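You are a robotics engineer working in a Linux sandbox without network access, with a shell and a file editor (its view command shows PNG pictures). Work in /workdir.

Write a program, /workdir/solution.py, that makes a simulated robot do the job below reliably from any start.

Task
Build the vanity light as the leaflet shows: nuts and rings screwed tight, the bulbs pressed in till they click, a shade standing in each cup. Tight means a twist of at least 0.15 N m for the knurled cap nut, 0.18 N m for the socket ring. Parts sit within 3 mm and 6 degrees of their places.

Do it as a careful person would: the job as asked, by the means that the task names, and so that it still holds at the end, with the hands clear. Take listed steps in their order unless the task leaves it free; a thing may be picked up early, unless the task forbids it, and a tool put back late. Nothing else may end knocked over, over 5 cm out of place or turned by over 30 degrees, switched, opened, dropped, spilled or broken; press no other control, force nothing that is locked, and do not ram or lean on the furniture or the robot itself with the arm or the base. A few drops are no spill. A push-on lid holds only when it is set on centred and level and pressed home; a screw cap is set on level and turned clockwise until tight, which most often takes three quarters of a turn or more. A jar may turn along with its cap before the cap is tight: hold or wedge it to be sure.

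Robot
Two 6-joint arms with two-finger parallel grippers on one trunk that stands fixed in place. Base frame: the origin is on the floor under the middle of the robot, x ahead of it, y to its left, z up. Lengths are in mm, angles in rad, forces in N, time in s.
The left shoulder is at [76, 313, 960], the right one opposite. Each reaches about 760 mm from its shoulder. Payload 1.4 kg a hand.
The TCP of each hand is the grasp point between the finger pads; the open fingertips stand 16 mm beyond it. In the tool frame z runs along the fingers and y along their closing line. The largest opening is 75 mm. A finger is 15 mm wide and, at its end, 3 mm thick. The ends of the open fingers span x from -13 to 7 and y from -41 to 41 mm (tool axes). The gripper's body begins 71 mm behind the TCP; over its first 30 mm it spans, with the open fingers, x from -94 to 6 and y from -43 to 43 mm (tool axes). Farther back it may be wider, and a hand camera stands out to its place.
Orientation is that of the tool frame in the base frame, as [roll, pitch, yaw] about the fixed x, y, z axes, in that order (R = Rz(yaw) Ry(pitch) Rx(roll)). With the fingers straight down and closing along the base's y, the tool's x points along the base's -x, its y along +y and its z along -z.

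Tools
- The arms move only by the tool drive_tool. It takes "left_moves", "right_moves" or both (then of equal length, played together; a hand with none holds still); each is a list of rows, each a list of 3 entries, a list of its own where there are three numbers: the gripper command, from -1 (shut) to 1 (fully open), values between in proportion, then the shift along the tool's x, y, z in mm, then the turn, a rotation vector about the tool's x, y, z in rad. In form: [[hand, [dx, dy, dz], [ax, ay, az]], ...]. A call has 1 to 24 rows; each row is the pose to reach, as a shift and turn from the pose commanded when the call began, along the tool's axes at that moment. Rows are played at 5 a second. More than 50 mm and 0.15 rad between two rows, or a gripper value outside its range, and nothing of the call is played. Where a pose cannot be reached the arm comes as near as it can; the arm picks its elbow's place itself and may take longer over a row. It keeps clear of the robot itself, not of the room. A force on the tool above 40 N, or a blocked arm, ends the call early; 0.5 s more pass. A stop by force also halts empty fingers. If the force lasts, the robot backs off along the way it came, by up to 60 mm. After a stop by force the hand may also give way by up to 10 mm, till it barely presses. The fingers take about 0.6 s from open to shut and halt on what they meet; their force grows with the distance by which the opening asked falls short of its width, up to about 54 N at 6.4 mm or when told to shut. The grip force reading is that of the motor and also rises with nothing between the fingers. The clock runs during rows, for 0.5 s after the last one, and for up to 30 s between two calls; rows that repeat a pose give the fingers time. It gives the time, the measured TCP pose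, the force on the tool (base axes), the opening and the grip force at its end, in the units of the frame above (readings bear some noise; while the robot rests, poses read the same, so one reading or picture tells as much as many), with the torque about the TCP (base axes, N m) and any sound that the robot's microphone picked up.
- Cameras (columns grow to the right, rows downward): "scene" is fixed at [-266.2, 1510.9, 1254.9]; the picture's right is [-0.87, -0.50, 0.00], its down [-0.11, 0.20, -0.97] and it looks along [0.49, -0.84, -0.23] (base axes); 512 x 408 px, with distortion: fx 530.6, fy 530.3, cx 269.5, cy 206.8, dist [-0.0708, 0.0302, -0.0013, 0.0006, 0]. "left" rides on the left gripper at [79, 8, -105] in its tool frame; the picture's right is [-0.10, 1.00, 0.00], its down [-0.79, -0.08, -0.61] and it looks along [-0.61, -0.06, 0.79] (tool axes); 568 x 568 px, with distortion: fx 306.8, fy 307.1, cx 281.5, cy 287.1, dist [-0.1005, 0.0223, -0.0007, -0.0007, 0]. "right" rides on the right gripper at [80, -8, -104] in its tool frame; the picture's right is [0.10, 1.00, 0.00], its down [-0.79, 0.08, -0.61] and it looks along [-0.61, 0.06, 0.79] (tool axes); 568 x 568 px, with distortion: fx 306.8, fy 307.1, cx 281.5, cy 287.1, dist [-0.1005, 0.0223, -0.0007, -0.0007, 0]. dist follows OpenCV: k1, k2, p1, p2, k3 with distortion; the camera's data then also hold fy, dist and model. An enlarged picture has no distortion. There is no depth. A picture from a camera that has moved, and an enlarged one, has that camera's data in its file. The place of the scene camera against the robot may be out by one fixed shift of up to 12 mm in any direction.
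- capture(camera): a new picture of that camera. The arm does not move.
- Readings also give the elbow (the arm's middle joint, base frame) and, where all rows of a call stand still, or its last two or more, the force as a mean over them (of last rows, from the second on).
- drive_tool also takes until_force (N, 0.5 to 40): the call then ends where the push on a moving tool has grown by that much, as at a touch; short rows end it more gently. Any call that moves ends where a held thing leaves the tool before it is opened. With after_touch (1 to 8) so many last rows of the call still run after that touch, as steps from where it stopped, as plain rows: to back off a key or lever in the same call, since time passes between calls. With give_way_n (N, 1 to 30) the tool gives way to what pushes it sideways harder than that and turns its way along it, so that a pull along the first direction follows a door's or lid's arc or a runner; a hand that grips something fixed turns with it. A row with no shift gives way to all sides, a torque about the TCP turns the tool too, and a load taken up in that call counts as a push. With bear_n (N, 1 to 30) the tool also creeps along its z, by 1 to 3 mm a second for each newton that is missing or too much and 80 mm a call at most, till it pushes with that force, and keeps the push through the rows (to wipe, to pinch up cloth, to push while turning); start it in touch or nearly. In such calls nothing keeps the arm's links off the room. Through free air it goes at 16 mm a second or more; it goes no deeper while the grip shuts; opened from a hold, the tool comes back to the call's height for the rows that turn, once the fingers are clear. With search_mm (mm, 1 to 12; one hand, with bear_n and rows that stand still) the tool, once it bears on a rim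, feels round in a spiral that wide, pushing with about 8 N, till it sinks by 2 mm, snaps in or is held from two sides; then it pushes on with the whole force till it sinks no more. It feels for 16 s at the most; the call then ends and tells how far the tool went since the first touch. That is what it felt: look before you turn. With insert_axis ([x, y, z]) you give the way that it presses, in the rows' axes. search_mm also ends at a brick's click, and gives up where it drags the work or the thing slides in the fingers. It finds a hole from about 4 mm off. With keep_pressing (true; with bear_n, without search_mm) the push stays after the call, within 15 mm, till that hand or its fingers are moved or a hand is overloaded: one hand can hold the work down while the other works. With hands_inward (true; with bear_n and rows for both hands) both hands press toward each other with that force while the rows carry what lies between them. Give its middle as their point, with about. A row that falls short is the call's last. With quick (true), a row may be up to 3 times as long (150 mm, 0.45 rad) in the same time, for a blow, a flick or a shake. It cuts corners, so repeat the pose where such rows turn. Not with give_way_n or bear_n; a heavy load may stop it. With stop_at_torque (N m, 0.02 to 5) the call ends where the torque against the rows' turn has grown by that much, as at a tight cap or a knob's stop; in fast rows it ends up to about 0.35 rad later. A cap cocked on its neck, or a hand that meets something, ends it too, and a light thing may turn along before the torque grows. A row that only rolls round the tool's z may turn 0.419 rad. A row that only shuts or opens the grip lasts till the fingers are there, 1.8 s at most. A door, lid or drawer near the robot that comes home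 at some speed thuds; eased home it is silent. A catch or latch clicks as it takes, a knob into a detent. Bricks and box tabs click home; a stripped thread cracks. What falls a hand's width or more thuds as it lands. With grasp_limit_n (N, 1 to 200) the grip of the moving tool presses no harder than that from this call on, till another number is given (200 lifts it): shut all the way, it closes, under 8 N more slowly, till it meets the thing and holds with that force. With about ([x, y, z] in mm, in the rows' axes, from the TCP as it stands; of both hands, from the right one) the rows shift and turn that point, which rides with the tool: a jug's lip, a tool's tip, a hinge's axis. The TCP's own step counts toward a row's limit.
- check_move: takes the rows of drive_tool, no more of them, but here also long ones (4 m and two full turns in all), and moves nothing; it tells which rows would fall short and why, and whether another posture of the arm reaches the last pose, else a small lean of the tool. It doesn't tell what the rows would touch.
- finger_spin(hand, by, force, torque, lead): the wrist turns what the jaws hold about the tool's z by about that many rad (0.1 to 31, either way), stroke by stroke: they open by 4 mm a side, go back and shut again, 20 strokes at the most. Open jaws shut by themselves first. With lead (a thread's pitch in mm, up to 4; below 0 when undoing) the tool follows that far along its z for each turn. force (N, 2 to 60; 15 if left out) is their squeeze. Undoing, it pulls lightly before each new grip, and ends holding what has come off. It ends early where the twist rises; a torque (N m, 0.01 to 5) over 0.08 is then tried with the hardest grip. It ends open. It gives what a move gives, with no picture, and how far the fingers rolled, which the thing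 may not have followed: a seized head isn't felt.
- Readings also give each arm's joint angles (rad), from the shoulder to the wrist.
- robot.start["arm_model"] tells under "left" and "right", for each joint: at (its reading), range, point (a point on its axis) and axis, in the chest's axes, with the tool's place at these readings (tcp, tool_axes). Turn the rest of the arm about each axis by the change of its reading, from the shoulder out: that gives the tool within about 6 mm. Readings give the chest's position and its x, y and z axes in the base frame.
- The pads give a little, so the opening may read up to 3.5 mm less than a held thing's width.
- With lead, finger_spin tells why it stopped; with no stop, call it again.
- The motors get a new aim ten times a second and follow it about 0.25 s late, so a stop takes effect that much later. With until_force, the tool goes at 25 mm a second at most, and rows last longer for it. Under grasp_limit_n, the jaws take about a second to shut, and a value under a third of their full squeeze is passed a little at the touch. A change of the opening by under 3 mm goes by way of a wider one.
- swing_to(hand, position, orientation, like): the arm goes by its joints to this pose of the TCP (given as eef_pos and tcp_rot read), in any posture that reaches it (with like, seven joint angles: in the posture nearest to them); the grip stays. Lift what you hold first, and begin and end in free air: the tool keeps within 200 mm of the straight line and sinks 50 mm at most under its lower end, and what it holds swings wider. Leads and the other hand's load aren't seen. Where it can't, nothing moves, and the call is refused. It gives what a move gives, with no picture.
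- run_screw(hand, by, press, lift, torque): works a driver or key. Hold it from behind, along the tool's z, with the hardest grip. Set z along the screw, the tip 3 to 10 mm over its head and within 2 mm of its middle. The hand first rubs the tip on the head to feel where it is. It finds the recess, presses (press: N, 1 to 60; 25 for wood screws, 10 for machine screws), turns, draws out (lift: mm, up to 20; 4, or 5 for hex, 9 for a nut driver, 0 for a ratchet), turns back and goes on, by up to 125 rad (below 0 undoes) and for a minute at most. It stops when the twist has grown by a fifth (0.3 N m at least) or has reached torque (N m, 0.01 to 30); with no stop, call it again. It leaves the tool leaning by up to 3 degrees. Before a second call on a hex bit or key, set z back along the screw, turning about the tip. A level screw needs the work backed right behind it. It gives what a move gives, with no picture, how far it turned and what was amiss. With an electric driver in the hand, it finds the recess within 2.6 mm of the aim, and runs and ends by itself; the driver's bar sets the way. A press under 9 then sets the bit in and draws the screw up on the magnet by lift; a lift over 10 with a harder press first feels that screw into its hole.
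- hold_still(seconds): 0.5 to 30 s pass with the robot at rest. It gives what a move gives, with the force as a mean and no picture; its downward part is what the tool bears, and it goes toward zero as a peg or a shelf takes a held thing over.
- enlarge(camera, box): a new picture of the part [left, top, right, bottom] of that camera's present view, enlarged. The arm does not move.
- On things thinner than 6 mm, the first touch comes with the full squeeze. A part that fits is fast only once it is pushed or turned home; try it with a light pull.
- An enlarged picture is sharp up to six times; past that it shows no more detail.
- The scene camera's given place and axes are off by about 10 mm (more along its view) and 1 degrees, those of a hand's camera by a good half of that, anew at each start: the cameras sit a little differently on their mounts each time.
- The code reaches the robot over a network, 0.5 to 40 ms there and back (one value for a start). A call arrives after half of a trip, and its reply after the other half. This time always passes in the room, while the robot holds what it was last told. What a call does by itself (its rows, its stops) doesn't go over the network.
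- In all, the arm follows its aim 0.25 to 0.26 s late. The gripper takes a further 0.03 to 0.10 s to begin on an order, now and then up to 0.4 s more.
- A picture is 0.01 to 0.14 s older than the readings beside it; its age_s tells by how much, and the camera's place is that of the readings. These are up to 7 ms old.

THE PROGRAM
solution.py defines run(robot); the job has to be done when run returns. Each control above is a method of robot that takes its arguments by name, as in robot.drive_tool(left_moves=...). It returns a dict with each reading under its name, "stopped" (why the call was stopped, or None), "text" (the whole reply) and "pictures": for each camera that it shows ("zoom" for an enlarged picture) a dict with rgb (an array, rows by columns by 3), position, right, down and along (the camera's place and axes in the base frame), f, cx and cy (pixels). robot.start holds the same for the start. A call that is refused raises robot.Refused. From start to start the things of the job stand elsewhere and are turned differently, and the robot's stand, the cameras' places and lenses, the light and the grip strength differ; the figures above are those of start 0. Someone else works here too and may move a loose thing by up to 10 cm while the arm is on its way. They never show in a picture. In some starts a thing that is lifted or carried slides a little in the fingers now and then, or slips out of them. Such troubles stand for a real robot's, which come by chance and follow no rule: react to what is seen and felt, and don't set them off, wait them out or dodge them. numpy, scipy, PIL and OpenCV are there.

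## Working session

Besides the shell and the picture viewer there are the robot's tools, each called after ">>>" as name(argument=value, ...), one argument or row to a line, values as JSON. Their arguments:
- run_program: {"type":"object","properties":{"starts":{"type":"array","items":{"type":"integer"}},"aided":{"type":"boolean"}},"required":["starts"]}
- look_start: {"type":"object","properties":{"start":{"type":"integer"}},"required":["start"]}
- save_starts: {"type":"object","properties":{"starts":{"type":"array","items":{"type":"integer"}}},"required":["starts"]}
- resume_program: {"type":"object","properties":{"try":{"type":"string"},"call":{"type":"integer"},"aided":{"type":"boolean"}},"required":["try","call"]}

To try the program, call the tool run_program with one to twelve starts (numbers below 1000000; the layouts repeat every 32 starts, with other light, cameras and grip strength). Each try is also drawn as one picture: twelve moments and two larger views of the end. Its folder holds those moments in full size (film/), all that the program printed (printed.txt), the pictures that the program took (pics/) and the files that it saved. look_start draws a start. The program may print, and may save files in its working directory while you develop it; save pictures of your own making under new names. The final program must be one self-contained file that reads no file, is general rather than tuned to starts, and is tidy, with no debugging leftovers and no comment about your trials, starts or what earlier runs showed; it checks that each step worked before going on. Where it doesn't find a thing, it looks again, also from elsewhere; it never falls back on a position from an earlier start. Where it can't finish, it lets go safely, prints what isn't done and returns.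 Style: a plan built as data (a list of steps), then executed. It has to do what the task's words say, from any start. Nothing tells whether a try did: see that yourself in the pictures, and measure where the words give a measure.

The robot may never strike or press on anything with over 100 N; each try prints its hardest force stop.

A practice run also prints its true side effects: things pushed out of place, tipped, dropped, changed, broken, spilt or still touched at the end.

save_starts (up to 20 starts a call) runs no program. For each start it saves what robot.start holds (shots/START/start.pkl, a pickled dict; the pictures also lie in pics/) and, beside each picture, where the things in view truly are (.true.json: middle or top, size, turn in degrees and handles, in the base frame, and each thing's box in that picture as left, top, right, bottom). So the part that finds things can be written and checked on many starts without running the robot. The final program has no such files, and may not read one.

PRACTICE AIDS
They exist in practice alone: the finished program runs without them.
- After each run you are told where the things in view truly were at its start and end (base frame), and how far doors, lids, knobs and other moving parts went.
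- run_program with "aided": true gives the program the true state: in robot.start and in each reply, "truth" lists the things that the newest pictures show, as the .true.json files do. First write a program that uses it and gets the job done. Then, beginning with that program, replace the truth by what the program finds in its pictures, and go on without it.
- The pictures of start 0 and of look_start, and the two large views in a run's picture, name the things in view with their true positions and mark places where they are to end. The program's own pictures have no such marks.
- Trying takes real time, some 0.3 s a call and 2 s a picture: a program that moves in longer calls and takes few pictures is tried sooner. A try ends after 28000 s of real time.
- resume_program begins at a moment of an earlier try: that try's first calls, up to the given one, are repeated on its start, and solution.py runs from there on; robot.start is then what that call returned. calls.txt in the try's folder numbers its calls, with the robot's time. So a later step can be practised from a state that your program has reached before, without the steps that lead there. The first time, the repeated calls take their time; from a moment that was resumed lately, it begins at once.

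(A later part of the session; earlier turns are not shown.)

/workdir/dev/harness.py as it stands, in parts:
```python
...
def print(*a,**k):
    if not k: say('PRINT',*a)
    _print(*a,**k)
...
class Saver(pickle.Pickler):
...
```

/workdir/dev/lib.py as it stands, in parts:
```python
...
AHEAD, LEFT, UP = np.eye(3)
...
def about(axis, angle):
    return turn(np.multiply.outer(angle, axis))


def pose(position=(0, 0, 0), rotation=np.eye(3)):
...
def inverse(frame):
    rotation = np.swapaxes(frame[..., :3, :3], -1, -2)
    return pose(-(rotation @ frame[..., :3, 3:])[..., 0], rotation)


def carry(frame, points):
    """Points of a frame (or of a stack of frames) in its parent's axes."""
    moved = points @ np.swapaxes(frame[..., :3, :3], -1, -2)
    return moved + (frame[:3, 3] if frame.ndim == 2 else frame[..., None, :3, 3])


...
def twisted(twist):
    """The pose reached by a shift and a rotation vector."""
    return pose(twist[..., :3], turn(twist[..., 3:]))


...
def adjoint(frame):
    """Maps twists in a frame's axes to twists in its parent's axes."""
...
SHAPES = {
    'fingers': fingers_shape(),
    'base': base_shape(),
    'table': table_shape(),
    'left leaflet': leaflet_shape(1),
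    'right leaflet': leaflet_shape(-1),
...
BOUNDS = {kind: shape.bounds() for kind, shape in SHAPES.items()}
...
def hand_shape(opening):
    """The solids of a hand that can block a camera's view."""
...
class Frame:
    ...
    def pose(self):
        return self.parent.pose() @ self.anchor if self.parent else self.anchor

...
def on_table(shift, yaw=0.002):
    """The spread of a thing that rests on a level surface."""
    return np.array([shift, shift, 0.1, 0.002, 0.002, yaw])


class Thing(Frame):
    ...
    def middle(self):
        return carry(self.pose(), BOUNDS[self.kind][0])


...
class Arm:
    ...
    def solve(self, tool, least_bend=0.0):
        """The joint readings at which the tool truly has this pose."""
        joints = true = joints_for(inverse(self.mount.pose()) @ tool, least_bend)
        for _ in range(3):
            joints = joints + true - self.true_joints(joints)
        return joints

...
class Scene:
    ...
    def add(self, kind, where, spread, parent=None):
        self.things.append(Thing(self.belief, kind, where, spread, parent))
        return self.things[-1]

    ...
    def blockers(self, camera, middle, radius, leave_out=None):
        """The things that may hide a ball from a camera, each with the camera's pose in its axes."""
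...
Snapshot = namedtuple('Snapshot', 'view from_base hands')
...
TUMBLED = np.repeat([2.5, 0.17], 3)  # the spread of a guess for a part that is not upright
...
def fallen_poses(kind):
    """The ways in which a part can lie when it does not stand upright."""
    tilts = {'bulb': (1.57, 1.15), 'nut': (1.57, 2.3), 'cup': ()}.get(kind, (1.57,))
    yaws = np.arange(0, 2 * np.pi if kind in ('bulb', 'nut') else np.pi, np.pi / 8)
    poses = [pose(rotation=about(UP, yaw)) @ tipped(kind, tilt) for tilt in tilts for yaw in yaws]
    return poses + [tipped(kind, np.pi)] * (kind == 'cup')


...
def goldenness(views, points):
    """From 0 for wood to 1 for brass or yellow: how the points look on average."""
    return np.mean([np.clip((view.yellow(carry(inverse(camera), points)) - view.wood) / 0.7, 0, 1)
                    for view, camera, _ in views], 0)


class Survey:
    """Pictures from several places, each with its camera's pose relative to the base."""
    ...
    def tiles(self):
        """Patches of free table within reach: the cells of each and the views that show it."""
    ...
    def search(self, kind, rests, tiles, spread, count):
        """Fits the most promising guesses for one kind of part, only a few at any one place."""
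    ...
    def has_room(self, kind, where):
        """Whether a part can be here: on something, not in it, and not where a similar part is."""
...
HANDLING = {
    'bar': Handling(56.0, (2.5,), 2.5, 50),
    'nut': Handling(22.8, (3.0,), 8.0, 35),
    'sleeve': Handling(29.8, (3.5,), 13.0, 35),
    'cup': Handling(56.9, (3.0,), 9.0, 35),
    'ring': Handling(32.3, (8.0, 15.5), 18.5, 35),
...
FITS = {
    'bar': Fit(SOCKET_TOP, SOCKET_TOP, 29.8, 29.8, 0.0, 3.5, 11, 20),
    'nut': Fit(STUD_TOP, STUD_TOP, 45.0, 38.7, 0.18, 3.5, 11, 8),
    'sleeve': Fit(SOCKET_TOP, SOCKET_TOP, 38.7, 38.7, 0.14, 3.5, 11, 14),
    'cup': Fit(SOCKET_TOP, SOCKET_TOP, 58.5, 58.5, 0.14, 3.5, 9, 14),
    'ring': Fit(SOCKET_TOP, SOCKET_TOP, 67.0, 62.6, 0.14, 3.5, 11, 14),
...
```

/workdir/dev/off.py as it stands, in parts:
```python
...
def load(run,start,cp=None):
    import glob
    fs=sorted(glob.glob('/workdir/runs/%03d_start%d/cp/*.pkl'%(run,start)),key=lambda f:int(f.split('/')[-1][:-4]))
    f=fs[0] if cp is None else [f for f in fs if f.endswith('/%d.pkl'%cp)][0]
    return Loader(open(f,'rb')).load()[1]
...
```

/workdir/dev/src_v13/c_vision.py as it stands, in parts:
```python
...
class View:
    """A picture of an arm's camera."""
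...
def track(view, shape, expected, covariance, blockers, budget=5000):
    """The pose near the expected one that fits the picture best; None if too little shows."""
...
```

View /workdir/runs/057_start233/film.png

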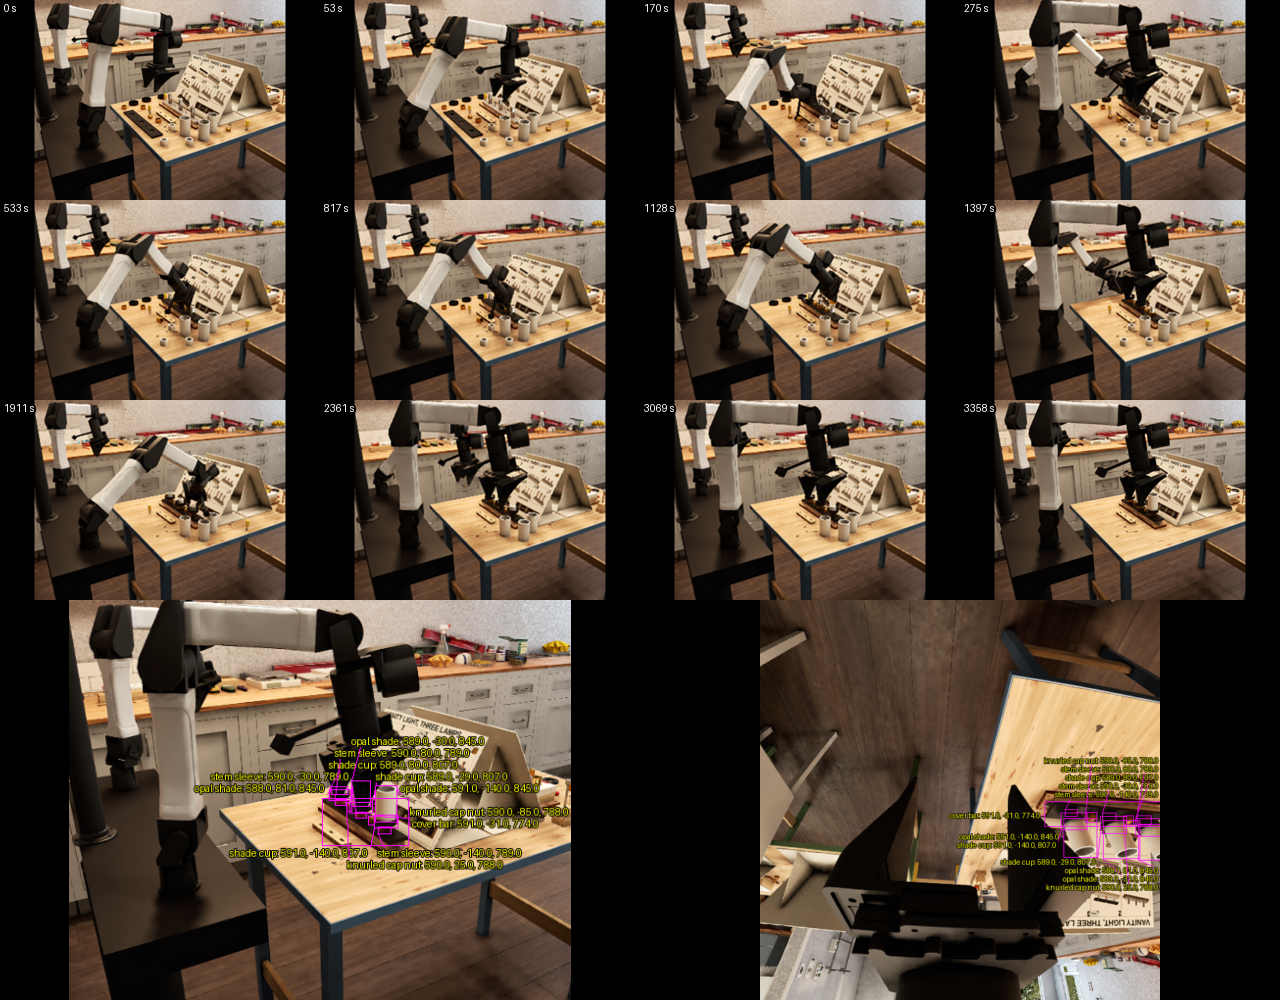

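>>> run_program(
  starts=[6,14],
  aided=true,
)

```text
start 6: the program ran to its end; ended at 303 s after 172 calls; force stops 0; side effects: none; picture: runs/059_start6/film.png
truly, at the start (base frame, mm): cover bar middle [320.0, 18.0, 744.0], turned -92.0 degrees; stem sleeve middle [421.0, 198.0, 750.0], turned 55.0 degrees; shade cup middle [411.0, 294.0, 748.0], turned -81.0 degrees; opal shade middle [334.0, -223.0, 782.0], turned -55.0 degrees; stem sleeve middle [279.0, 282.0, 750.0], turned 109.0 degrees; shade cup middle [689.0, 299.0, 748.0], turned 118.0 degrees; opal shade middle [485.0, -270.0, 782.0], turned -76.0 degrees; stem sleeve middle [486.0, 0.0, 750.0], turned 26.0 degrees; shade cup middle [590.0, 293.0, 748.0], turned -81.0 degrees; opal shade middle [567.0, -254.0, 782.0], turned 15.0 degrees; knurled cap nut middle [402.0, 108.0, 749.0], turned -177.0 degrees; knurled cap nut middle [407.0, -251.0, 749.0], turned -170.0 degrees; socket ring middle [425.0, -204.0, 753.0], turned 2.0 degrees; capsule bulb middle [507.0, 233.0, 766.0], turned 138.0 degrees; socket ring middle [454.0, -105.0, 753.0], turned 84.0 degrees; capsule bulb middle [326.0, 241.0, 766.0], turned -7.0 degrees
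truly, at the end (base frame, mm): cover bar middle [320.0, 18.0, 744.0], turned -92.0 degrees; stem sleeve middle [421.0, 198.0, 750.0], turned 55.0 degrees; shade cup middle [411.0, 294.0, 748.0], turned -81.0 degrees; opal shade middle [334.0, -223.0, 782.0], turned -55.0 degrees; stem sleeve middle [279.0, 282.0, 750.0], turned 109.0 degrees; shade cup middle [689.0, 299.0, 748.0], turned 118.0 degrees; opal shade middle [485.0, -270.0, 782.0], turned -76.0 degrees; stem sleeve middle [486.0, 0.0, 750.0], turned 26.0 degrees; shade cup middle [590.0, 293.0, 748.0], turned -81.0 degrees; opal shade middle [567.0, -254.0, 782.0], turned 15.0 degrees; knurled cap nut middle [402.0, 108.0, 749.0], turned -177.0 degrees; knurled cap nut middle [407.0, -251.0, 749.0], turned -170.0 degrees; socket ring middle [425.0, -204.0, 753.0], turned 2.0 degrees; capsule bulb middle [540.0, 130.0, 848.0], turned 86.0 degrees; socket ring middle [454.0, -105.0, 753.0], turned 84.0 degrees; capsule bulb middle [540.0, -90.0, 848.0], turned -93.0 degrees
END True 172

start 14: the program ran to its end; ended at 319 s after 175 calls; force stops 0; side effects: none; picture: runs/059_start14/film.png
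truly, at the start (base frame, mm): cover bar middle [424.0, -3.0, 744.0], turned -90.0 degrees; stem sleeve middle [566.0, 180.0, 750.0], turned 12.0 degrees; shade cup middle [414.0, 260.0, 748.0], turned 41.0 degrees; opal shade middle [544.0, -197.0, 782.0], turned -22.0 degrees; stem sleeve middle [492.0, -124.0, 750.0], turned -36.0 degrees; shade cup middle [633.0, 252.0, 748.0], turned 169.0 degrees; opal shade middle [770.0, -302.0, 782.0], turned 87.0 degrees; stem sleeve middle [496.0, 73.0, 750.0], turned -99.0 degrees; shade cup middle [741.0, 241.0, 748.0], turned 120.0 degrees; opal shade middle [635.0, -258.0, 782.0], turned -13.0 degrees; knurled cap nut middle [490.0, 293.0, 749.0], turned -106.0 degrees; knurled cap nut middle [480.0, -260.0, 749.0], turned -109.0 degrees; socket ring middle [571.0, -333.0, 753.0], turned 11.0 degrees; capsule bulb middle [497.0, -49.0, 766.0], turned 142.0 degrees; socket ring middle [537.0, -279.0, 753.0], turned -13.0 degrees; capsule bulb middle [444.0, -329.0, 766.0], turned 115.0 degrees
truly, at the end (base frame, mm): cover bar middle [424.0, -3.0, 744.0], turned -90.0 degrees; stem sleeve middle [566.0, 180.0, 750.0], turned 12.0 degrees; shade cup middle [414.0, 260.0, 748.0], turned 41.0 degrees; opal shade middle [544.0, -197.0, 782.0], turned -22.0 degrees; stem sleeve middle [492.0, -124.0, 750.0], turned -36.0 degrees; shade cup middle [633.0, 252.0, 748.0], turned 169.0 degrees; opal shade middle [770.0, -302.0, 782.0], turned 87.0 degrees; stem sleeve middle [496.0, 73.0, 750.0], turned -99.0 degrees; shade cup middle [741.0, 241.0, 748.0], turned 120.0 degrees; opal shade middle [635.0, -258.0, 782.0], turned -13.0 degrees; knurled cap nut middle [490.0, 293.0, 749.0], turned -106.0 degrees; knurled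 cap nut middle [480.0, -260.0, 749.0], turned -109.0 degrees; socket ring middle [571.0, -333.0, 753.0], turned 11.0 degrees; capsule bulb middle [640.0, -140.0, 848.0], turned 87.0 degrees; socket ring middle [537.0, -279.0, 753.0], turned -13.0 degrees; capsule bulb middle [640.0, -30.0, 848.0], turned 85.0 degrees
END True 175
```

```bash
cd /workdir/runs; for s in 6 14; do echo == $s; grep "PROBE\|TEXT\|>> turns\|>> seat\|TROUBLE" 059_start$s/log.txt | cut -c12-200; done; cd ..; python3 - <<'E'
import glob,json,numpy as np,cv2
fs=sorted(glob.glob('runs/057_start233/pics/*zoom.png'),key=lambda f:int(f.split('/')[-1].split('_')[0]))
n=lambda f:int(f.split('/')[-1].split('_')[0])
print([n(f) for f in fs if n(f)>650])
fs=[f for f in fs if n(f)>900][-60:-20]
ims=[]
for f in fs:
    im=cv2.resize(cv2.imread(f),(160,160));cv2.putText(im,str(n(f)),(2,14),0,0.5,(255,255,255),1);ims.append(im)
ims+=[0*ims[0]]*(-len(ims)%8)
cv2.imwrite('view/m.png',np.vstack([np.hstack(ims[i:i+8]) for i in range(0,len(ims),8)]))
E
```

```text
== 6
   >> seat [-111.11 -214.02  -81.8 ]  TRUE [-214.  221.] foot 0 tilt 0 yaw -7 BEL [-215.2  220. ] -0.6
   >> seat [-102.77  -32.72  -81.5 ]  TRUE [-33. 213.] foot 0 tilt 0 yaw 138 BEL [-33.9 212.6] -0.5
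   >> seat [-31.38 -59.63 -81.43]  TRUE [-33. 213.] foot 0 tilt 0 yaw 138 BEL [-60.3 141.1] -0.4
   TEXT drive_tool None heard: snap
   >> turns [-1.52 -2.04 -2.53 -2.98 -1.66 -2.28 -2.88 -3.49] 
 PROBE left 0 before (0.0, 0, 821.0) after (0.0, 0, 821.0) hand 20
   >> turns [-1.51 -2.03 -2.52 -2.97 -1.66 -2.27 -2.88 -3.48] 
 PROBE left 1 before (7.0, 0, 821.0) after (1.0, 0, 821.0) hand 20
   >> turns [-1.51 -2.03 -2.53 -2.97 -1.66 -2.28 -2.88 -3.48] 
 PROBE left -1 before (-7.0, 0, 821.0) after (-4.0, 0, 821.0) hand 20
   >> seat [-0.17 -0.19  0.35]  TRUE [   0.  110.] foot 81 tilt 0 yaw 86 BEL [ -0.7 110.2] 81.3
   >> seat [-331.11 -214.02  -81.8 ]  TRUE [-214.  221.] foot 0 tilt 0 yaw -7 BEL [-215.2  220. ] -0.6
   >> seat [-251.41  -59.41  -81.43]  TRUE [   0.  110.] foot 81 tilt 0 yaw 86 BEL [-60.1 141.1] -0.4
   TEXT drive_tool None heard: snap
   >> turns [-1.67 -2.23 -2.77 -3.29 -1.73 -2.33 -2.91 -3.48] 
 PROBE right 0 before (2.0, 0, 821.0) after (2.0, 0, 821.0) hand 20
   >> turns [-1.67 -2.23 -2.77 -3.3  -1.73 -2.33 -2.91 -3.48] 
 PROBE right 1 before (7.0, 0, 821.0) after (3.0, 0, 821.0) hand 20
   >> turns [-1.67 -2.23 -2.77 -3.29 -1.73 -2.33 -2.91 -3.48] 
 PROBE right -1 before (-6.0, 0, 821.0) after (-3.0, 0, 821.0) hand 20
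   >> seat [-0.17  0.01  0.75]  TRUE [   0. -110.] foot 81 tilt 0 yaw -93 BEL [   0.8 -109.8] 81.8
   >> seat [-141.41  -59.41  -81.43]  TRUE [   0.  110.] foot 81 tilt 0 yaw 86 BEL [-60.2 141.1] -0.4
   TEXT drive_tool None heard: snap
   >> turns [-1.55 -2.07 -2.57 -3.   -1.67 -2.26 -2.83 -3.39] 
 PROBE left 0 before (-4.0, 0, 821.0) after (-4.0, 0, 821.0) hand 20
   >> turns [-1.54 -2.07 -2.56 -2.99 -1.67 -2.25 -2.82 -3.38] 
 PROBE left 1 before (-4.0, 0, 821.0) after (-4.0, 0, 821.0) hand 20
   >> turns [-1.55 -2.07 -2.56 -3.   -1.67 -2.26 -2.83 -3.39] 
 PROBE left -1 before (-4.0, 0, 821.0) after (-4.0, 0, 821.0) hand 20
   >> seat [ 0.09  0.11  0.18]  TRUE [   0.  110.] foot 81 tilt 0 yaw 86 BEL [ 0.3 -0.1] 81.2
== 14
   >> seat [-112.06 -139.    -81.  ]  TRUE [-143.  -19.] foot 0 tilt 0 yaw 142 BEL [-139.1  222. ] 0.1
   >> seat [ 128.72 -142.78  -81.06]  TRUE [-143.  -19.] foot 0 tilt 0 yaw 142 BEL [-142.8  -18.8] 0.1
   >> seat [ 408.73 -195.81  -81.08]  TRUE [-196. -299.] foot 0 tilt 0 yaw 115 BEL [-195.6 -298.8] 0.1
   TEXT drive_tool None heard: snap
   >> turns [-1.54 -2.05 -2.5  -2.86 -1.64 -2.21 -2.76 -3.28] 
 PROBE left 0 before None after None hand 20
   >> seat [-0.08 -0.12  0.47]  TRUE [-143.  -19.] foot 0 tilt 0 yaw 142 BEL [ -0.  110.1] 81.5
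   >> seat [ -91.84 -142.68  -81.07]  TRUE [-143.  -19.] foot 0 tilt 0 yaw 142 BEL [-142.7  -18.2] 0.0
   >> seat [ 188.47 -195.15  -81.09]  TRUE [-196. -299.] foot 0 tilt 0 yaw 115 BEL [-195.1 -298.5] 0.1
   TEXT drive_tool None heard: snap
   >> turns [-1.62 -2.18 -2.72 -3.23 -1.55 -2.07 -2.55 -2.97] 
 PROBE right 0 before (7.0, 0, 821.0) after (3.0, 0, 821.0) hand -20
   >> turns [-1.63 -2.19 -2.73 -3.23 -1.55 -2.08 -2.56 -2.98] 
 PROBE right 1 before (6.0, 0, 821.0) after (3.0, 0, 821.0) hand -20
   >> turns [-1.62 -2.18 -2.72 -3.22 -1.55 -2.07 -2.56 -2.97] 
 PROBE right -1 before (-7.0, 0, 821.0) after (-3.0, 0, 821.0) hand -20
   >> seat [-0.03  0.16 -0.11]  TRUE [   0. -110.] foot 81 tilt 0 yaw 87 BEL [   0.4 -110. ] 80.9
   >> seat [ 298.45 -195.33  -81.09]  TRUE [-196. -299.] foot 0 tilt 0 yaw 115 BEL [-195.1 -298.6] 0.0
   TEXT drive_tool None heard: snap
   >> turns [-1.61 -2.17 -2.7  -3.2  -1.47   inf   inf   inf] 
 PROBE right 0 before (2.0, 2, 821.0) after (-4.0, 0, 821.0) hand -20
   >> turns [-1.62 -2.17 -2.71 -3.2  -1.48   inf   inf   inf] 
 PROBE right 1 before (7.0, 0, 821.0) after (-1.0, 0, 821.0) hand -20
   >> turns [-1.61 -2.17 -2.7  -3.19 -1.47   inf   inf   inf] 
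 PROBE right -1 before (-7.0, 0, 821.0) after (-5.0, 0, 821.0) hand -19
   >> seat [-0.    0.47 -0.2 ]  TRUE [ 0.  0.] foot 81 tilt 0 yaw 85 BEL [ 0.6 -0. ] 80.8
[652, 658, 662, 664, 669, 672, 674, 678, 684, 688, 690, 695, 698, 700, 704, 709, 713, 715, 720, 723, 725, 729, 734, 738, 780, 785, 787, 792, 795, 797, 802, 807, 810, 849, 854, 856, 860, 863, 865, 869, 875, 878, 915, 919, 923, 925, 931, 934, 936, 940, 947, 953, 957, 959, 964, 967, 969, 973, 980, 1141, 1144, 1147, 1150, 1154, 1157, 1160, 1163, 1283, 1286, 1289, 1292, 1297, 1300, 1303, 1306, 1424, 1427, 1430, 1434, 1436, 1441, 1444, 1457, 1459, 1464, 1468, 1470, 1474, 1477, 1481, 1488, 1492, 1494, 1498, 1501, 1504, 1508, 1512, 1518, 1520, 1526, 1529, 1532, 1536, 1540, 1545, 1547, 1551, 1554, 1557, 1561, 1565]
```

View /workdir/view/m.png

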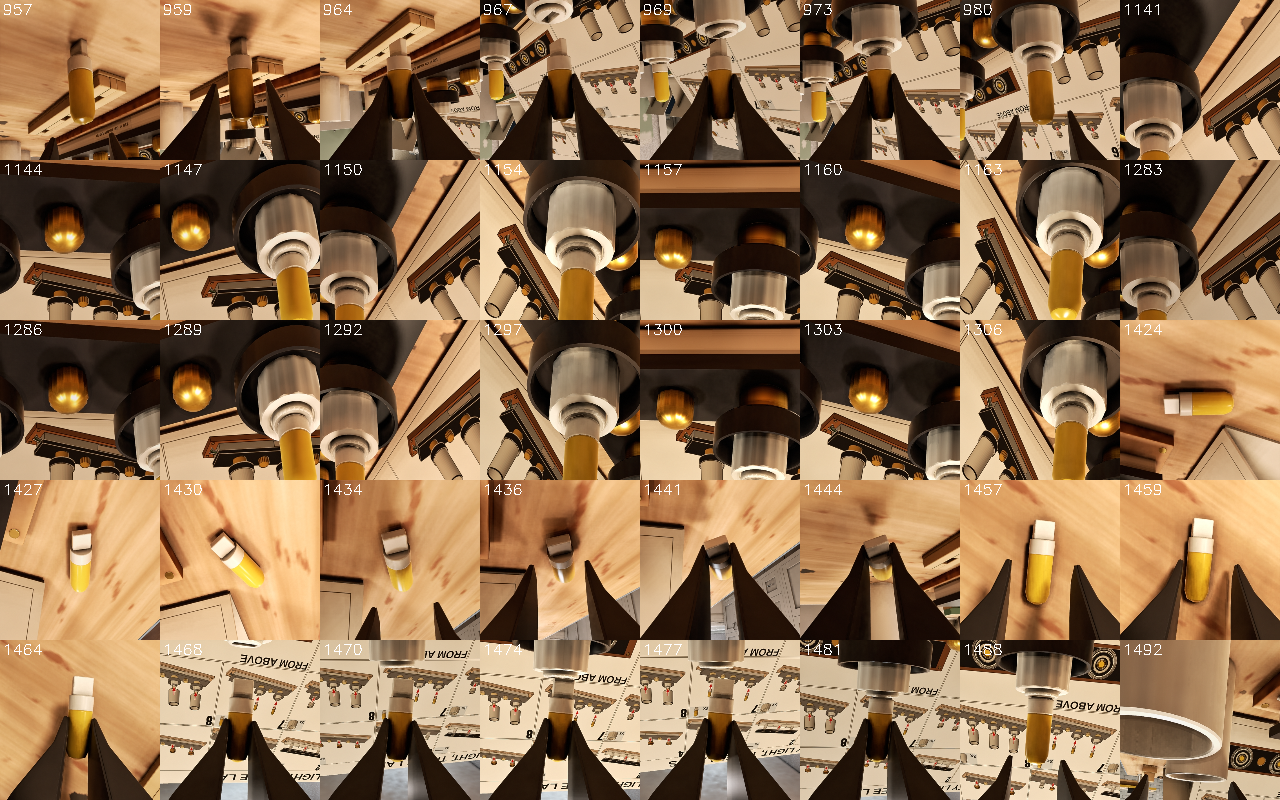

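```bash
cd /workdir/dev; grep -n -A9 "def yellow\|def colours" src/c_vision.py; cd ..; python3 - <<'E'
import glob,json,numpy as np,cv2
n=lambda f:int(f.split('/')[-1].split('_')[0])
fs=sorted([f for f in glob.glob('runs/057_start233/pics/*left.png') if 983<n(f)<1105],key=n)
j=json.load(open('runs/057_start233/pics/1424_zoom.json'));print({k:v for k,v in j.items() if k!='dist'})
rays=[]
for k in (1424,1427,1430):
    j=json.load(open('runs/057_start233/pics/%d_zoom.json'%k));rays.append((np.array(j['position']),np.array(j['along'])))
A=sum(np.eye(3)-np.outer(d,d) for p,d in rays);b=sum((np.eye(3)-np.outer(d,d))@p for p,d in rays);X=np.linalg.solve(A,b);print(X)
ims=[]
for f in fs:
    j=json.load(open(f[:-3]+'json'));v=X-j['position'];v=np.array([v@j['right'],v@j['down'],v@j['along']])
    u=v[:2]/v[2];u=u*(1-0.1*u@u)*j['f']+[j['cx'],j['cy']]
    if v[2]>0 and (u>0).all() and (u<568).all():
        im=cv2.getRectSubPix(cv2.imread(f),(120,120),(float(u[0]),float(u[1])));im=cv2.resize(im,(200,200));cv2.putText(im,str(n(f)),(2,14),0,0.5,(255,255,255),1);ims.append(im)
ims=ims[:18];ims+=[0*ims[0]]*(-len(ims)%6)
cv2.imwrite('view/m.png',np.vstack([np.hstack(ims[i:i+6]) for i in range(0,len(ims),6)]))
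E
```

```text
42:    def colours(self, points):
43-        return self.rgb[self.indices(self.project(points))]
44-
45:    def yellow(self, points):
46-        """How much more green than blue the picture has at these points."""
47-        colours = np.log(self.colours(points) + 10.0)
48-        return colours[..., 1] - colours[..., 2]
49-
50-    def field(self, blur):
51-        """Edge direction at each pixel as a double angle; clear edges have length 127."""
52-        level = max(0, round(2 * np.log2(blur)))
53-        if level not in self.fields:
54-            blur = 2 ** (level / 2)
{'position': [534.5, 362.1, 948.2], 'right': [0.9086, 0.4158, 0.0392], 'down': [0.1131, -0.3353, 0.9353], 'along': [0.402, -0.8453, -0.3517], 'f': 1107.3, 'cx': 260.2, 'cy': 847.6, 'age_s': 0.104}
[619.9967075  183.2453724  872.54672598]
```

View /workdir/view/m.png

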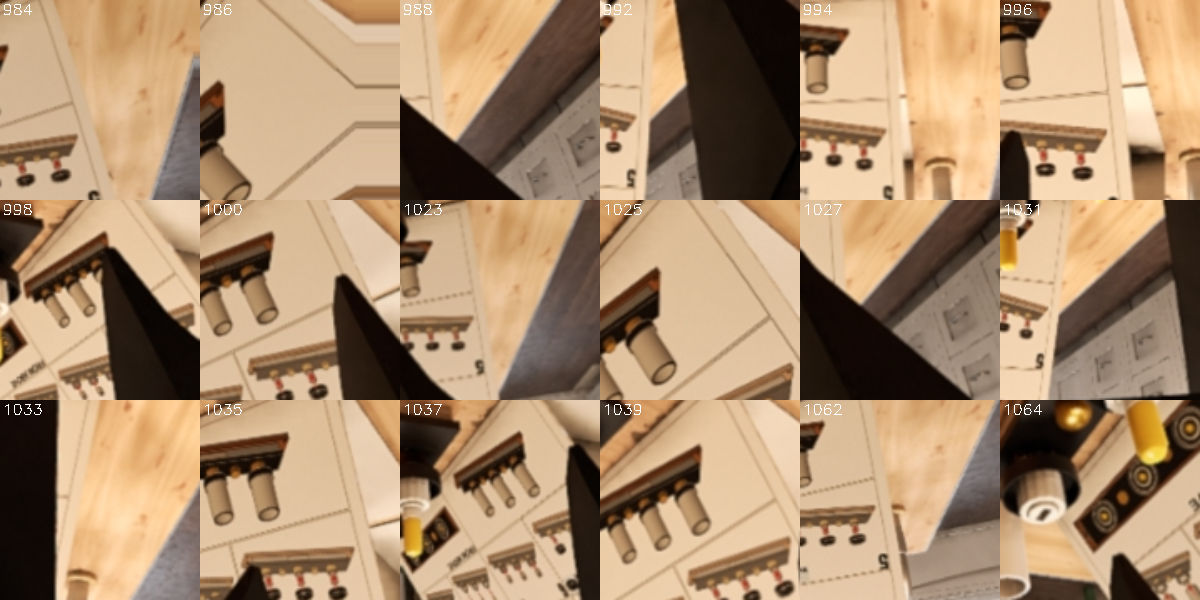

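```bash
cd /workdir; python3 - <<'E'
import glob,json,numpy as np,cv2
n=lambda f:int(f.split('/')[-1].split('_')[0])
fs=sorted([f for f in glob.glob('runs/057_start233/pics/*left.png') if 983<n(f)<1105],key=n)
rays=[]
for k in (1424,1427,1430):
    j=json.load(open('runs/057_start233/pics/%d_zoom.json'%k));h=cv2.imread('runs/057_start233/pics/%d_zoom.png'%k).shape[0]/2
    d=np.array(j['along'])+np.array(j['right'])*(h-j['cx'])/j['f']+np.array(j['down'])*(h-j['cy'])/j['f']
    rays.append((np.array(j['position']),d/np.linalg.norm(d)))
A=sum(np.eye(3)-np.outer(d,d) for p,d in rays);b=sum((np.eye(3)-np.outer(d,d))@p for p,d in rays);X=np.linalg.solve(A,b);print(X)
ims=[]
for f in fs:
    j=json.load(open(f[:-3]+'json'));v=X-j['position'];v=np.array([v@j['right'],v@j['down'],v@j['along']])
    u=v[:2]/v[2];u=u*(1-0.1*u@u)*j['f']+[j['cx'],j['cy']]
    if v[2]>0 and (u>0).all() and (u<568).all():
        im=cv2.getRectSubPix(cv2.imread(f),(80,80),(float(u[0]),float(u[1])))
        y=np.log(im[...,1]+10.)-np.log(im[...,0]+10.);m=(im[...,1]>0.72*im[...,2])&(y>np.median(y)+0.15)
        print(n(f),'wood %.2f'%np.median(y),'bulb',np.percentile(y[m],[25,50,90]).round(2) if m.sum()>20 else None,m.sum())
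        im=cv2.resize(im,(200,200));cv2.putText(im,str(n(f)),(2,14),0,0.5,(255,255,255),1);ims.append(im)
ims=ims[:18];ims+=[0*ims[0]]*(-len(ims)%6)
cv2.imwrite('view/m.png',np.vstack([np.hstack(ims[i:i+6]) for i in range(0,len(ims),6)]))
E
```

```text
[623.29347829 197.53195502 740.7845777 ]
984 wood 0.35 bulb [0.71 0.87 1.04] 223
988 wood 0.35 bulb [0.65 0.85 1.  ] 218
990 wood 0.35 bulb None 4
992 wood 0.31 bulb None 20
994 wood 0.33 bulb [0.65 0.81 1.1 ] 146
996 wood 0.35 bulb [0.71 0.83 1.18] 324
998 wood 0.34 bulb [0.67 0.88 1.18] 248
1000 wood 0.36 bulb [0.77 0.94 1.22] 368
1023 wood 0.33 bulb [0.59 0.71 0.93] 98
1025 wood 0.37 bulb [0.96 1.15 1.4 ] 1402
1027 wood 0.34 bulb [0.58 0.69 0.91] 179
1031 wood 0.32 bulb [0.53 0.59 0.8 ] 88
1033 wood 0.33 bulb [0.68 0.84 1.08] 160
1035 wood 0.38 bulb [0.81 0.99 1.25] 339
1037 wood 0.34 bulb [0.67 0.84 1.19] 205
1039 wood 0.37 bulb [0.81 0.97 1.24] 387
1062 wood 0.32 bulb [0.58 0.73 1.01] 125
1064 wood 0.27 bulb [0.48 0.71 0.94] 211
1066 wood 0.32 bulb [0.55 0.67 0.91] 118
1068 wood 0.35 bulb [0.64 0.78 0.96] 256
1070 wood 0.25 bulb [0.41 0.42 0.52] 42
1072 wood 0.34 bulb [0.62 0.77 0.98] 220
1074 wood 0.37 bulb [0.76 0.93 1.21] 260
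1076 wood 0.36 bulb [0.8  0.98 1.24] 590
1078 wood 0.42 bulb [0.8  1.   1.19] 326
1101 wood 0.35 bulb [0.68 0.86 1.05] 231
```

View /workdir/view/m.png

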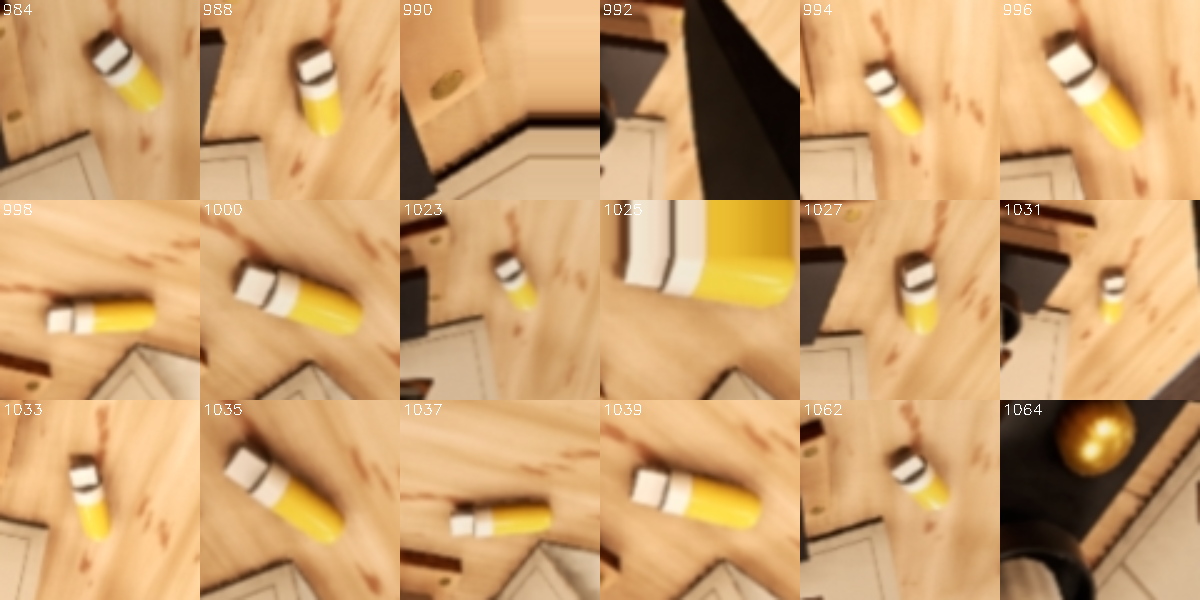

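```bash
cd /workdir/dev/tmp; sed -n 8,41p ../src/c_vision.py; sed -n 50,75p ../src/c_vision.py; cat > e5.py <<'E'
exec(open('/workdir/dev/off.py').read())
import glob,json
n=lambda f:int(f.split('/')[-1].split('_')[0])
lo,hi=int(sys.argv[1]),int(sys.argv[2])
w=load(59,6);s=w.scene;arm=s.arms[0]
s.things=[t for t in s.things if t.kind not in HANDLING]
B=pose((590,-30,740),about(UP,-np.pi/2));toS=s.base.pose()@inverse(B)
sv=Survey(s);rng=np.random.default_rng(0)
for f in sorted([f for f in glob.glob('/workdir/runs/057_start233/pics/*left.png') if lo<n(f)<hi],key=n):
    j=json.load(open(f[:-3]+'json'));j['rgb']=cv2.imread(f)[...,::-1].copy();v=View(j,arm)
    C=pose(j['position'],Rotation.from_matrix(np.c_[j['right'],j['down'],j['along']]).as_matrix());E=inverse(C)@B
    root=adjoint(inverse(E))*np.array([8,8,10,.035,.035,.035]);cov=root@root.T
    hands=[(hand_shape(75),inverse(arm.pose())@arm.camera.pose())];best=None
    for k in range(25):
        fit=track(v,SHAPES['base'],E@twisted(rng.multivariate_normal(np.zeros(6),cov)*(k>0)),cov/3,hands,10000)
        if fit and (best is None or fit.quality>best.quality): best=fit
        if best and best.quality>0.5: break
    if best and best.quality>0.33:
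        v.fields.clear();v.wood,v.light=0.35,200;sv.snapshots.append(Snapshot(v,inverse(best.pose),hands));print(n(f),'%.2f'%best.quality,end='; ')
t=time.time();tiles=sv.tiles()
finds=sv.search('bulb',[np.eye(4)]+fallen_poses('bulb'),tiles,TUMBLED,24)
print('\n%.0fs'%(time.time()-t))
for f in sorted(finds,key=lambda f:-f.quality)[:8]: print('%.2f'%f.quality,carry(inverse(toS)@f.where,BOUNDS['bulb'][0]).round(0),f.where[:3,2],sv.has_room('bulb',f.where))
E
(timeout 100 python3 e5.py 983 1002 > a.txt 2>&1 & timeout 100 python3 e5.py 1022 1041 > b.txt 2>&1; wait); cat a.txt b.txt
```

```text
Sighting = namedtuple('Sighting', 'pose information gradient quality count')


class View:
    """A picture of an arm's camera."""

    def __init__(self, picture, arm):
        self.arm = arm
        self.rgb = np.asarray(picture['rgb'], np.uint8)
        self.size = np.array(self.rgb.shape[1::-1])
        self.focal = np.array([picture['f'], picture.get('fy', picture['f'])])
        self.centre = np.array([picture['cx'], picture['cy']])
        self.distortion = np.array(picture.get('dist', np.zeros(5)), float)
        self.fields = {}

    def project(self, points):
        """Pixels of points given in the camera's axes."""
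        depth = np.maximum(points[..., 2], 1)
        x, y = points[..., 0] / depth, points[..., 1] / depth
        k1, k2, p1, p2, _ = self.distortion
        square = np.minimum(x * x + y * y, 3)
        gain = 1 + square * (k1 + k2 * square)
        bent = [x * gain + 2 * p1 * x * y + p2 * (square + 2 * x * x),
                y * gain + 2 * p2 * x * y + p1 * (square + 2 * y * y)]
        return np.stack(bent, -1) * self.focal + self.centre

    def contains(self, points, margin=5):
        pixels = self.project(points)
        return (points[..., 2] > 25) & ((pixels > margin) & (pixels < self.size - 1 - margin)).all(-1)

    def indices(self, pixels):
        column, row = np.moveaxis(np.clip(pixels + 0.5, 0, self.size - 1).astype(int), -1, 0)
        return row, column

    def field(self, blur):
        """Edge direction at each pixel as a double angle; clear edges have length 127."""
        level = max(0, round(2 * np.log2(blur)))
        if level not in self.fields:
            blur = 2 ** (level / 2)
            image = cv2.GaussianBlur(self.rgb.astype(np.float32), (0, 0), blur) * np.float32(blur / 8)
            across, down = cv2.Sobel(image, -1, 1, 0), cv2.Sobel(image, -1, 0, 1)
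            xx, xy, yy = (np.einsum('ijk,ijk->ij', a, b) for a, b in ((across, across), (across, down), (down, down)))
            self.fields[level] = (np.dstack([xx - yy, 2 * xy]) * (127 / (xx + yy + 50))[..., None]).astype(np.int8)
        return self.fields[level]

    def agreement(self, pixels, normals, blur):
        """From -1 to 1: how well the picture's edges run across these normals."""
        found = self.field(blur)[self.indices(pixels)]
        x, y = normals[..., 0], normals[..., 1]
        return (found[..., 0] * (x * x - y * y) + found[..., 1] * (2 * x * y)) / 127

    def nearest_edges(self, outline, reach):
        """Offset along each normal to the likeliest edge, and that edge's contrast."""
        steps = np.arange(-reach - 2.5, reach + 2.51, 0.5)
        normals = outline.normals[:, None]
        probes = outline.pixels[:, None] + steps[:, None] * normals
        profile = np.mean([cv2.remap(self.rgb, np.float32(probes + side * normals[..., ::-1] * [-1, 1]), None,
                                     cv2.INTER_LINEAR, borderMode=cv2.BORDER_REPLICATE)
                           for side in (-1.5, -0.5, 0.5, 1.5)], 0)
        profile = cv2.GaussianBlur(profile, (7, 1), 1.4)[:, 3:-3]
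986 0.36; 994 0.38; 996 0.38; 998 0.36; 1000 0.40; 
11s
0.52 [ 562.    6.  746.] [ 0.13 -0.96 -0.23] False
0.50 [ 561.   93.  746.] [ 0.01  1.    0.04] False
0.47 [560. -28. 750.] [-0.    1.    0.03] False
0.45 [ 559. -104.  752.] [ 0.15 -0.93 -0.34] False
0.44 [491. -48. 746.] [ 0.01  1.    0.05] False
0.40 [ 561.   36.  760.] [-0.15  0.91  0.37] False
0.40 [ 563. -109.  744.] [ 0.14  0.98 -0.17] False
0.39 [ 563. -164.  744.] [ 0.15 -0.97 -0.17] False
1023 0.36; 1025 0.37; 1027 0.35; 1029 0.35; 1031 0.35; 1033 0.37; 1035 0.37; 1037 0.37; 1039 0.34; 
9s
0.51 [ 561. -107.  746.] [ 0.01  1.    0.04] False
0.41 [ 561. -163.  746.] [-0.03  1.    0.02] False
0.25 [ 558.   71.  752.] [-0.03  0.98  0.17] False
0.24 [561. -54. 751.] [-0.18  0.62  0.76] False
0.24 [642. -61. 754.] [-0.19  0.93  0.3 ] True
0.24 [ 560.   19.  746.] [ 0.13  0.99 -0.1 ] False
0.24 [561. -31. 745.] [ 0.15  0.98 -0.09] False
0.23 [647. -66. 746.] [-0.27  0.88  0.4 ] False
```

```bash
cd /workdir/dev/tmp; cat > e5.py <<'E'
exec(open('/workdir/dev/off.py').read())
import glob,json
n=lambda f:int(f.split('/')[-1].split('_')[0])
lo,hi=int(sys.argv[1]),int(sys.argv[2])
w=load(59,6);s=w.scene;arm=s.arms[0]
s.things=[t for t in s.things if t.kind not in HANDLING]
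for k,x in w.needed:
    if k!='shade' and (k,x)!=('bulb',110): t=s.add(k,s.base.pose()@pose((x,0,FITS[k].seat)),on_table(1),s.base);t.fitted=True
B=pose((590,-30,740),about(UP,-np.pi/2));toS=s.base.pose()@inverse(B)
sv=Survey(s);rng=np.random.default_rng(0);fix=np.eye(4);spread=1
for f in sorted([f for f in glob.glob('/workdir/runs/057_start233/pics/*left.png') if lo<n(f)<hi],key=n):
    j=json.load(open(f[:-3]+'json'));j['rgb']=cv2.imread(f)[...,::-1].copy();v=View(j,arm)
    C0=pose(j['position'],Rotation.from_matrix(np.c_[j['right'],j['down'],j['along']]).as_matrix());C=C0@fix;E=inverse(C)@B
    root=adjoint(inverse(E))*np.array([8,8,10,.05,.05,.05])*spread;cov=root@root.T
    hands=[(hand_shape(75),inverse(arm.pose())@arm.camera.pose())];best=None
    for k in range(60):
        G=E@twisted(rng.multivariate_normal(np.zeros(6),cov)*(k>0))
        fit=track(v,SHAPES['base'],G,cov/4,hands+s.blockers(s.base.pose()@inverse(G),s.base.middle(),s.base.radius,s.base),10000)
        if fit and (best is None or fit.quality>best.quality): best=fit
        if best and best.quality>0.56: break
    print(n(f),best and '%.2f'%best.quality,end='; ')
    if best and best.quality>0.45:
        fix=inverse(C0)@B@inverse(best.pose);spread=0.5
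        v.fields.clear();v.wood,v.light=0.35,200;sv.snapshots.append(Snapshot(v,inverse(best.pose),hands))
Saver(open('sv%d.pkl'%lo,'wb')).dump((s,[tuple(x) for x in sv.snapshots],toS))
t=time.time();tiles=sv.tiles()
finds=sv.search('bulb',[np.eye(4)]+fallen_poses('bulb'),tiles,TUMBLED,24)
print('\n%.0fs'%(time.time()-t))
for f in sorted(finds,key=lambda f:-f.quality)[:6]: print('%.2f'%f.quality,carry(inverse(toS)@f.where,BOUNDS['bulb'][0]).round(0),f.where[:3,2],sv.has_room('bulb',f.where))
for cells,views in tiles:
    g=goldenness(views,cells+8*UP)
    if g.max()>0.3: print('gold %.2f'%g.max(),carry(inverse(toS),cells[g.argmax()]).round(0),len(views),[goldenness([x],cells[g.argmax()]+8*UP).round(2).item() for x in views])
E
(timeout 150 python3 e5.py 983 1002 > a.txt 2>&1 & timeout 150 python3 e5.py 1022 1041 > b.txt 2>&1; wait); cat a.txt b.txt
```

```text
984 0.49; 986 0.57; 988 0.61; 990 0.60; 992 0.57; 994 0.57; 996 0.67; 998 0.50; 1000 0.57; 
16s
0.44 [ 562.   14.  745.] [ 0.01  1.   -0.05] False
0.44 [561. -36. 747.] [-0.04  1.    0.04] False
0.43 [ 560. -111.  749.] [ 0.14  0.95 -0.28] False
0.43 [559. -89. 749.] [ 0.09  0.98 -0.17] False
0.41 [ 561. -132.  747.] [-0.01 -0.99  0.1 ] False
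0.40 [553. -90. 758.] [-0.12  0.98  0.13] True
gold 0.31 [ 466. -219.  740.] 5 [0.56, 0.21, 0.44, 0.19, 0.15]
gold 0.48 [ 484. -105.  740.] 6 [0.26, 0.95, 0.09, 0.49, 0.07, 1.0]
gold 0.73 [484. -84. 740.] 6 [0.49, 1.0, 0.29, 0.64, 1.0, 0.97]
gold 0.81 [484. -15. 740.] 6 [0.87, 0.79, 0.89, 1.0, 0.39, 0.92]
gold 0.85 [484.  -3. 740.] 6 [0.58, 0.77, 0.93, 0.93, 1.0, 0.89]
gold 0.39 [ 487.   51.  740.] 6 [1.0, 0.18, 0.04, 0.3, 0.12, 0.7]
gold 0.78 [ 556. -207.  740.] 4 [0.87, 0.68, 1.0, 0.56]
gold 0.70 [ 556. -198.  740.] 6 [0.81, 1.0, 0.49, 1.0, 0.34, 0.56]
gold 0.75 [ 556. -141.  740.] 6 [0.81, 0.97, 0.6, 0.34, 0.81, 1.0]
gold 0.62 [556. -99. 740.] 6 [0.42, 0.49, 0.73, 0.56, 0.69, 0.84]
gold 0.69 [556. -45. 740.] 6 [0.63, 0.63, 0.63, 0.81, 0.97, 0.49]
gold 0.68 [ 556.    3.  740.] 6 [0.75, 0.69, 0.34, 1.0, 0.75, 0.56]
gold 0.52 [ 556.   72.  740.] 6 [0.54, 0.63, 0.56, 0.43, 0.34, 0.63]
gold 0.52 [ 559.  105.  740.] 6 [0.65, 0.23, 0.6, 0.44, 0.9, 0.29]
gold 0.62 [ 589.  153.  739.] 6 [1.0, 1.0, 0.56, 0.06, 1.0, 0.09]
gold 0.31 [ 595.  186.  739.] 6 [0.1, 0.11, 0.04, 0.17, 0.44, 1.0]
gold 0.32 [ 637.  117.  740.] 3 [0.0, 0.93, 0.01]
gold 0.54 [ 619.  141.  740.] 6 [0.15, 1.0, 1.0, 0.0, 0.68, 0.43]
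gold 1.00 [ 634.  204.  739.] 6 [1.0, 1.0, 1.0, 1.0, 1.0, 0.98]
gold 0.67 [ 646. -225.  741.] 1 [0.67]
gold 0.68 [ 646. -114.  740.] 2 [0.55, 0.81]
gold 0.31 [646.  -9. 740.] 4 [0.65, 0.11, 0.0, 0.48]
gold 0.56 [ 646.   27.  740.] 4 [0.0, 0.55, 0.84, 0.86]
gold 0.30 [ 652.   78.  740.] 3 [0.58, 0.32, 0.0]
gold 0.73 [ 646.  207.  739.] 6 [0.72, 0.95, 1.0, 0.66, 0.42, 0.6]
gold 0.34 [ 721. -252.  741.] 3 [0.52, 0.0, 0.49]
1023 0.57; 1025 0.55; 1027 0.48; 1029 0.56; 1031 0.58; 1033 0.55; 1035 0.49; 1037 0.50; 1039 0.49; 
10s
0.45 [562. -93. 745.] [ 0.03  1.    0.01] False
0.44 [562. -49. 745.] [ 0.02  1.    0.02] False
0.29 [561. -29. 747.] [-0.39  0.77  0.5 ] False
0.27 [ 559. -182.  749.] [ 0.05 -1.    0.03] False
0.26 [ 557.   28.  764.] [-0.14  0.9   0.4 ] False
0.25 [ 561.    2.  746.] [ 0.14  0.99 -0.09] False
gold 0.35 [ 457. -204.  740.] 6 [0.19, 1.0, 0.45, 0.26, 0.0, 0.17]
gold 0.46 [ 481. -105.  740.] 6 [1.0, 0.57, 1.0, 0.02, 0.15, 0.02]
gold 0.59 [481. -99. 740.] 6 [1.0, 0.85, 0.61, 0.06, 1.0, 0.0]
gold 0.67 [478. -18. 740.] 6 [0.97, 0.97, 0.69, 1.0, 0.25, 0.12]
gold 0.65 [ 478.   24.  740.] 6 [0.93, 0.76, 0.42, 0.63, 0.97, 0.17]
gold 0.60 [ 481.   54.  740.] 6 [0.54, 0.13, 0.12, 0.83, 1.0, 1.0]
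gold 0.63 [ 556. -204.  740.] 4 [0.75, 1.0, 0.69, 0.08]
gold 0.67 [ 556. -162.  740.] 6 [0.69, 0.69, 0.63, 0.95, 0.08, 1.0]
gold 0.78 [ 556. -141.  740.] 6 [0.63, 0.92, 0.87, 1.0, 0.73, 0.56]
gold 0.69 [556. -57. 740.] 6 [0.42, 0.56, 0.55, 0.95, 0.69, 1.0]
gold 0.71 [559. -27. 740.] 6 [0.72, 0.97, 0.44, 0.89, 0.22, 1.0]
gold 0.70 [556.  -0. 740.] 6 [0.56, 0.56, 0.56, 0.69, 1.0, 0.81]
gold 0.73 [ 556.   54.  740.] 6 [0.55, 0.63, 0.78, 0.87, 0.69, 0.87]
gold 0.70 [ 556.  105.  740.] 6 [0.92, 0.42, 0.49, 0.63, 0.75, 1.0]
gold 0.56 [ 559.  159.  739.] 6 [0.24, 0.63, 0.49, 0.08, 0.9, 1.0]
gold 0.44 [ 598. -213.  740.] 3 [0.0, 1.0, 0.32]
gold 0.48 [ 619.  120.  740.] 3 [0.42, 0.49, 0.53]
gold 0.58 [ 598.  153.  739.] 6 [1.0, 0.78, 0.17, 0.28, 0.24, 1.0]
gold 0.84 [ 640.  210.  739.] 6 [1.0, 1.0, 1.0, 1.0, 0.79, 0.26]
gold 0.44 [ 652. -222.  741.] 3 [0.2, 0.88, 0.25]
gold 0.56 [ 655. -114.  740.] 2 [1.0, 0.11]
gold 0.97 [664. -57. 740.] 3 [1.0, 0.91, 1.0]
gold 0.37 [ 655.   27.  740.] 3 [1.0, 0.0, 0.12]
gold 0.36 [ 661.   60.  740.] 4 [0.09, 0.65, 0.4, 0.32]
gold 0.54 [ 661.  117.  740.] 4 [0.56, 0.96, 0.47, 0.16]
gold 0.55 [ 661.  174.  739.] 6 [0.92, 0.76, 0.74, 0.74, 0.08, 0.06]
gold 0.95 [ 646.  213.  739.] 6 [1.0, 1.0, 0.82, 1.0, 1.0, 0.87]
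gold 0.72 [ 772. -249.  741.] 1 [0.72]
```

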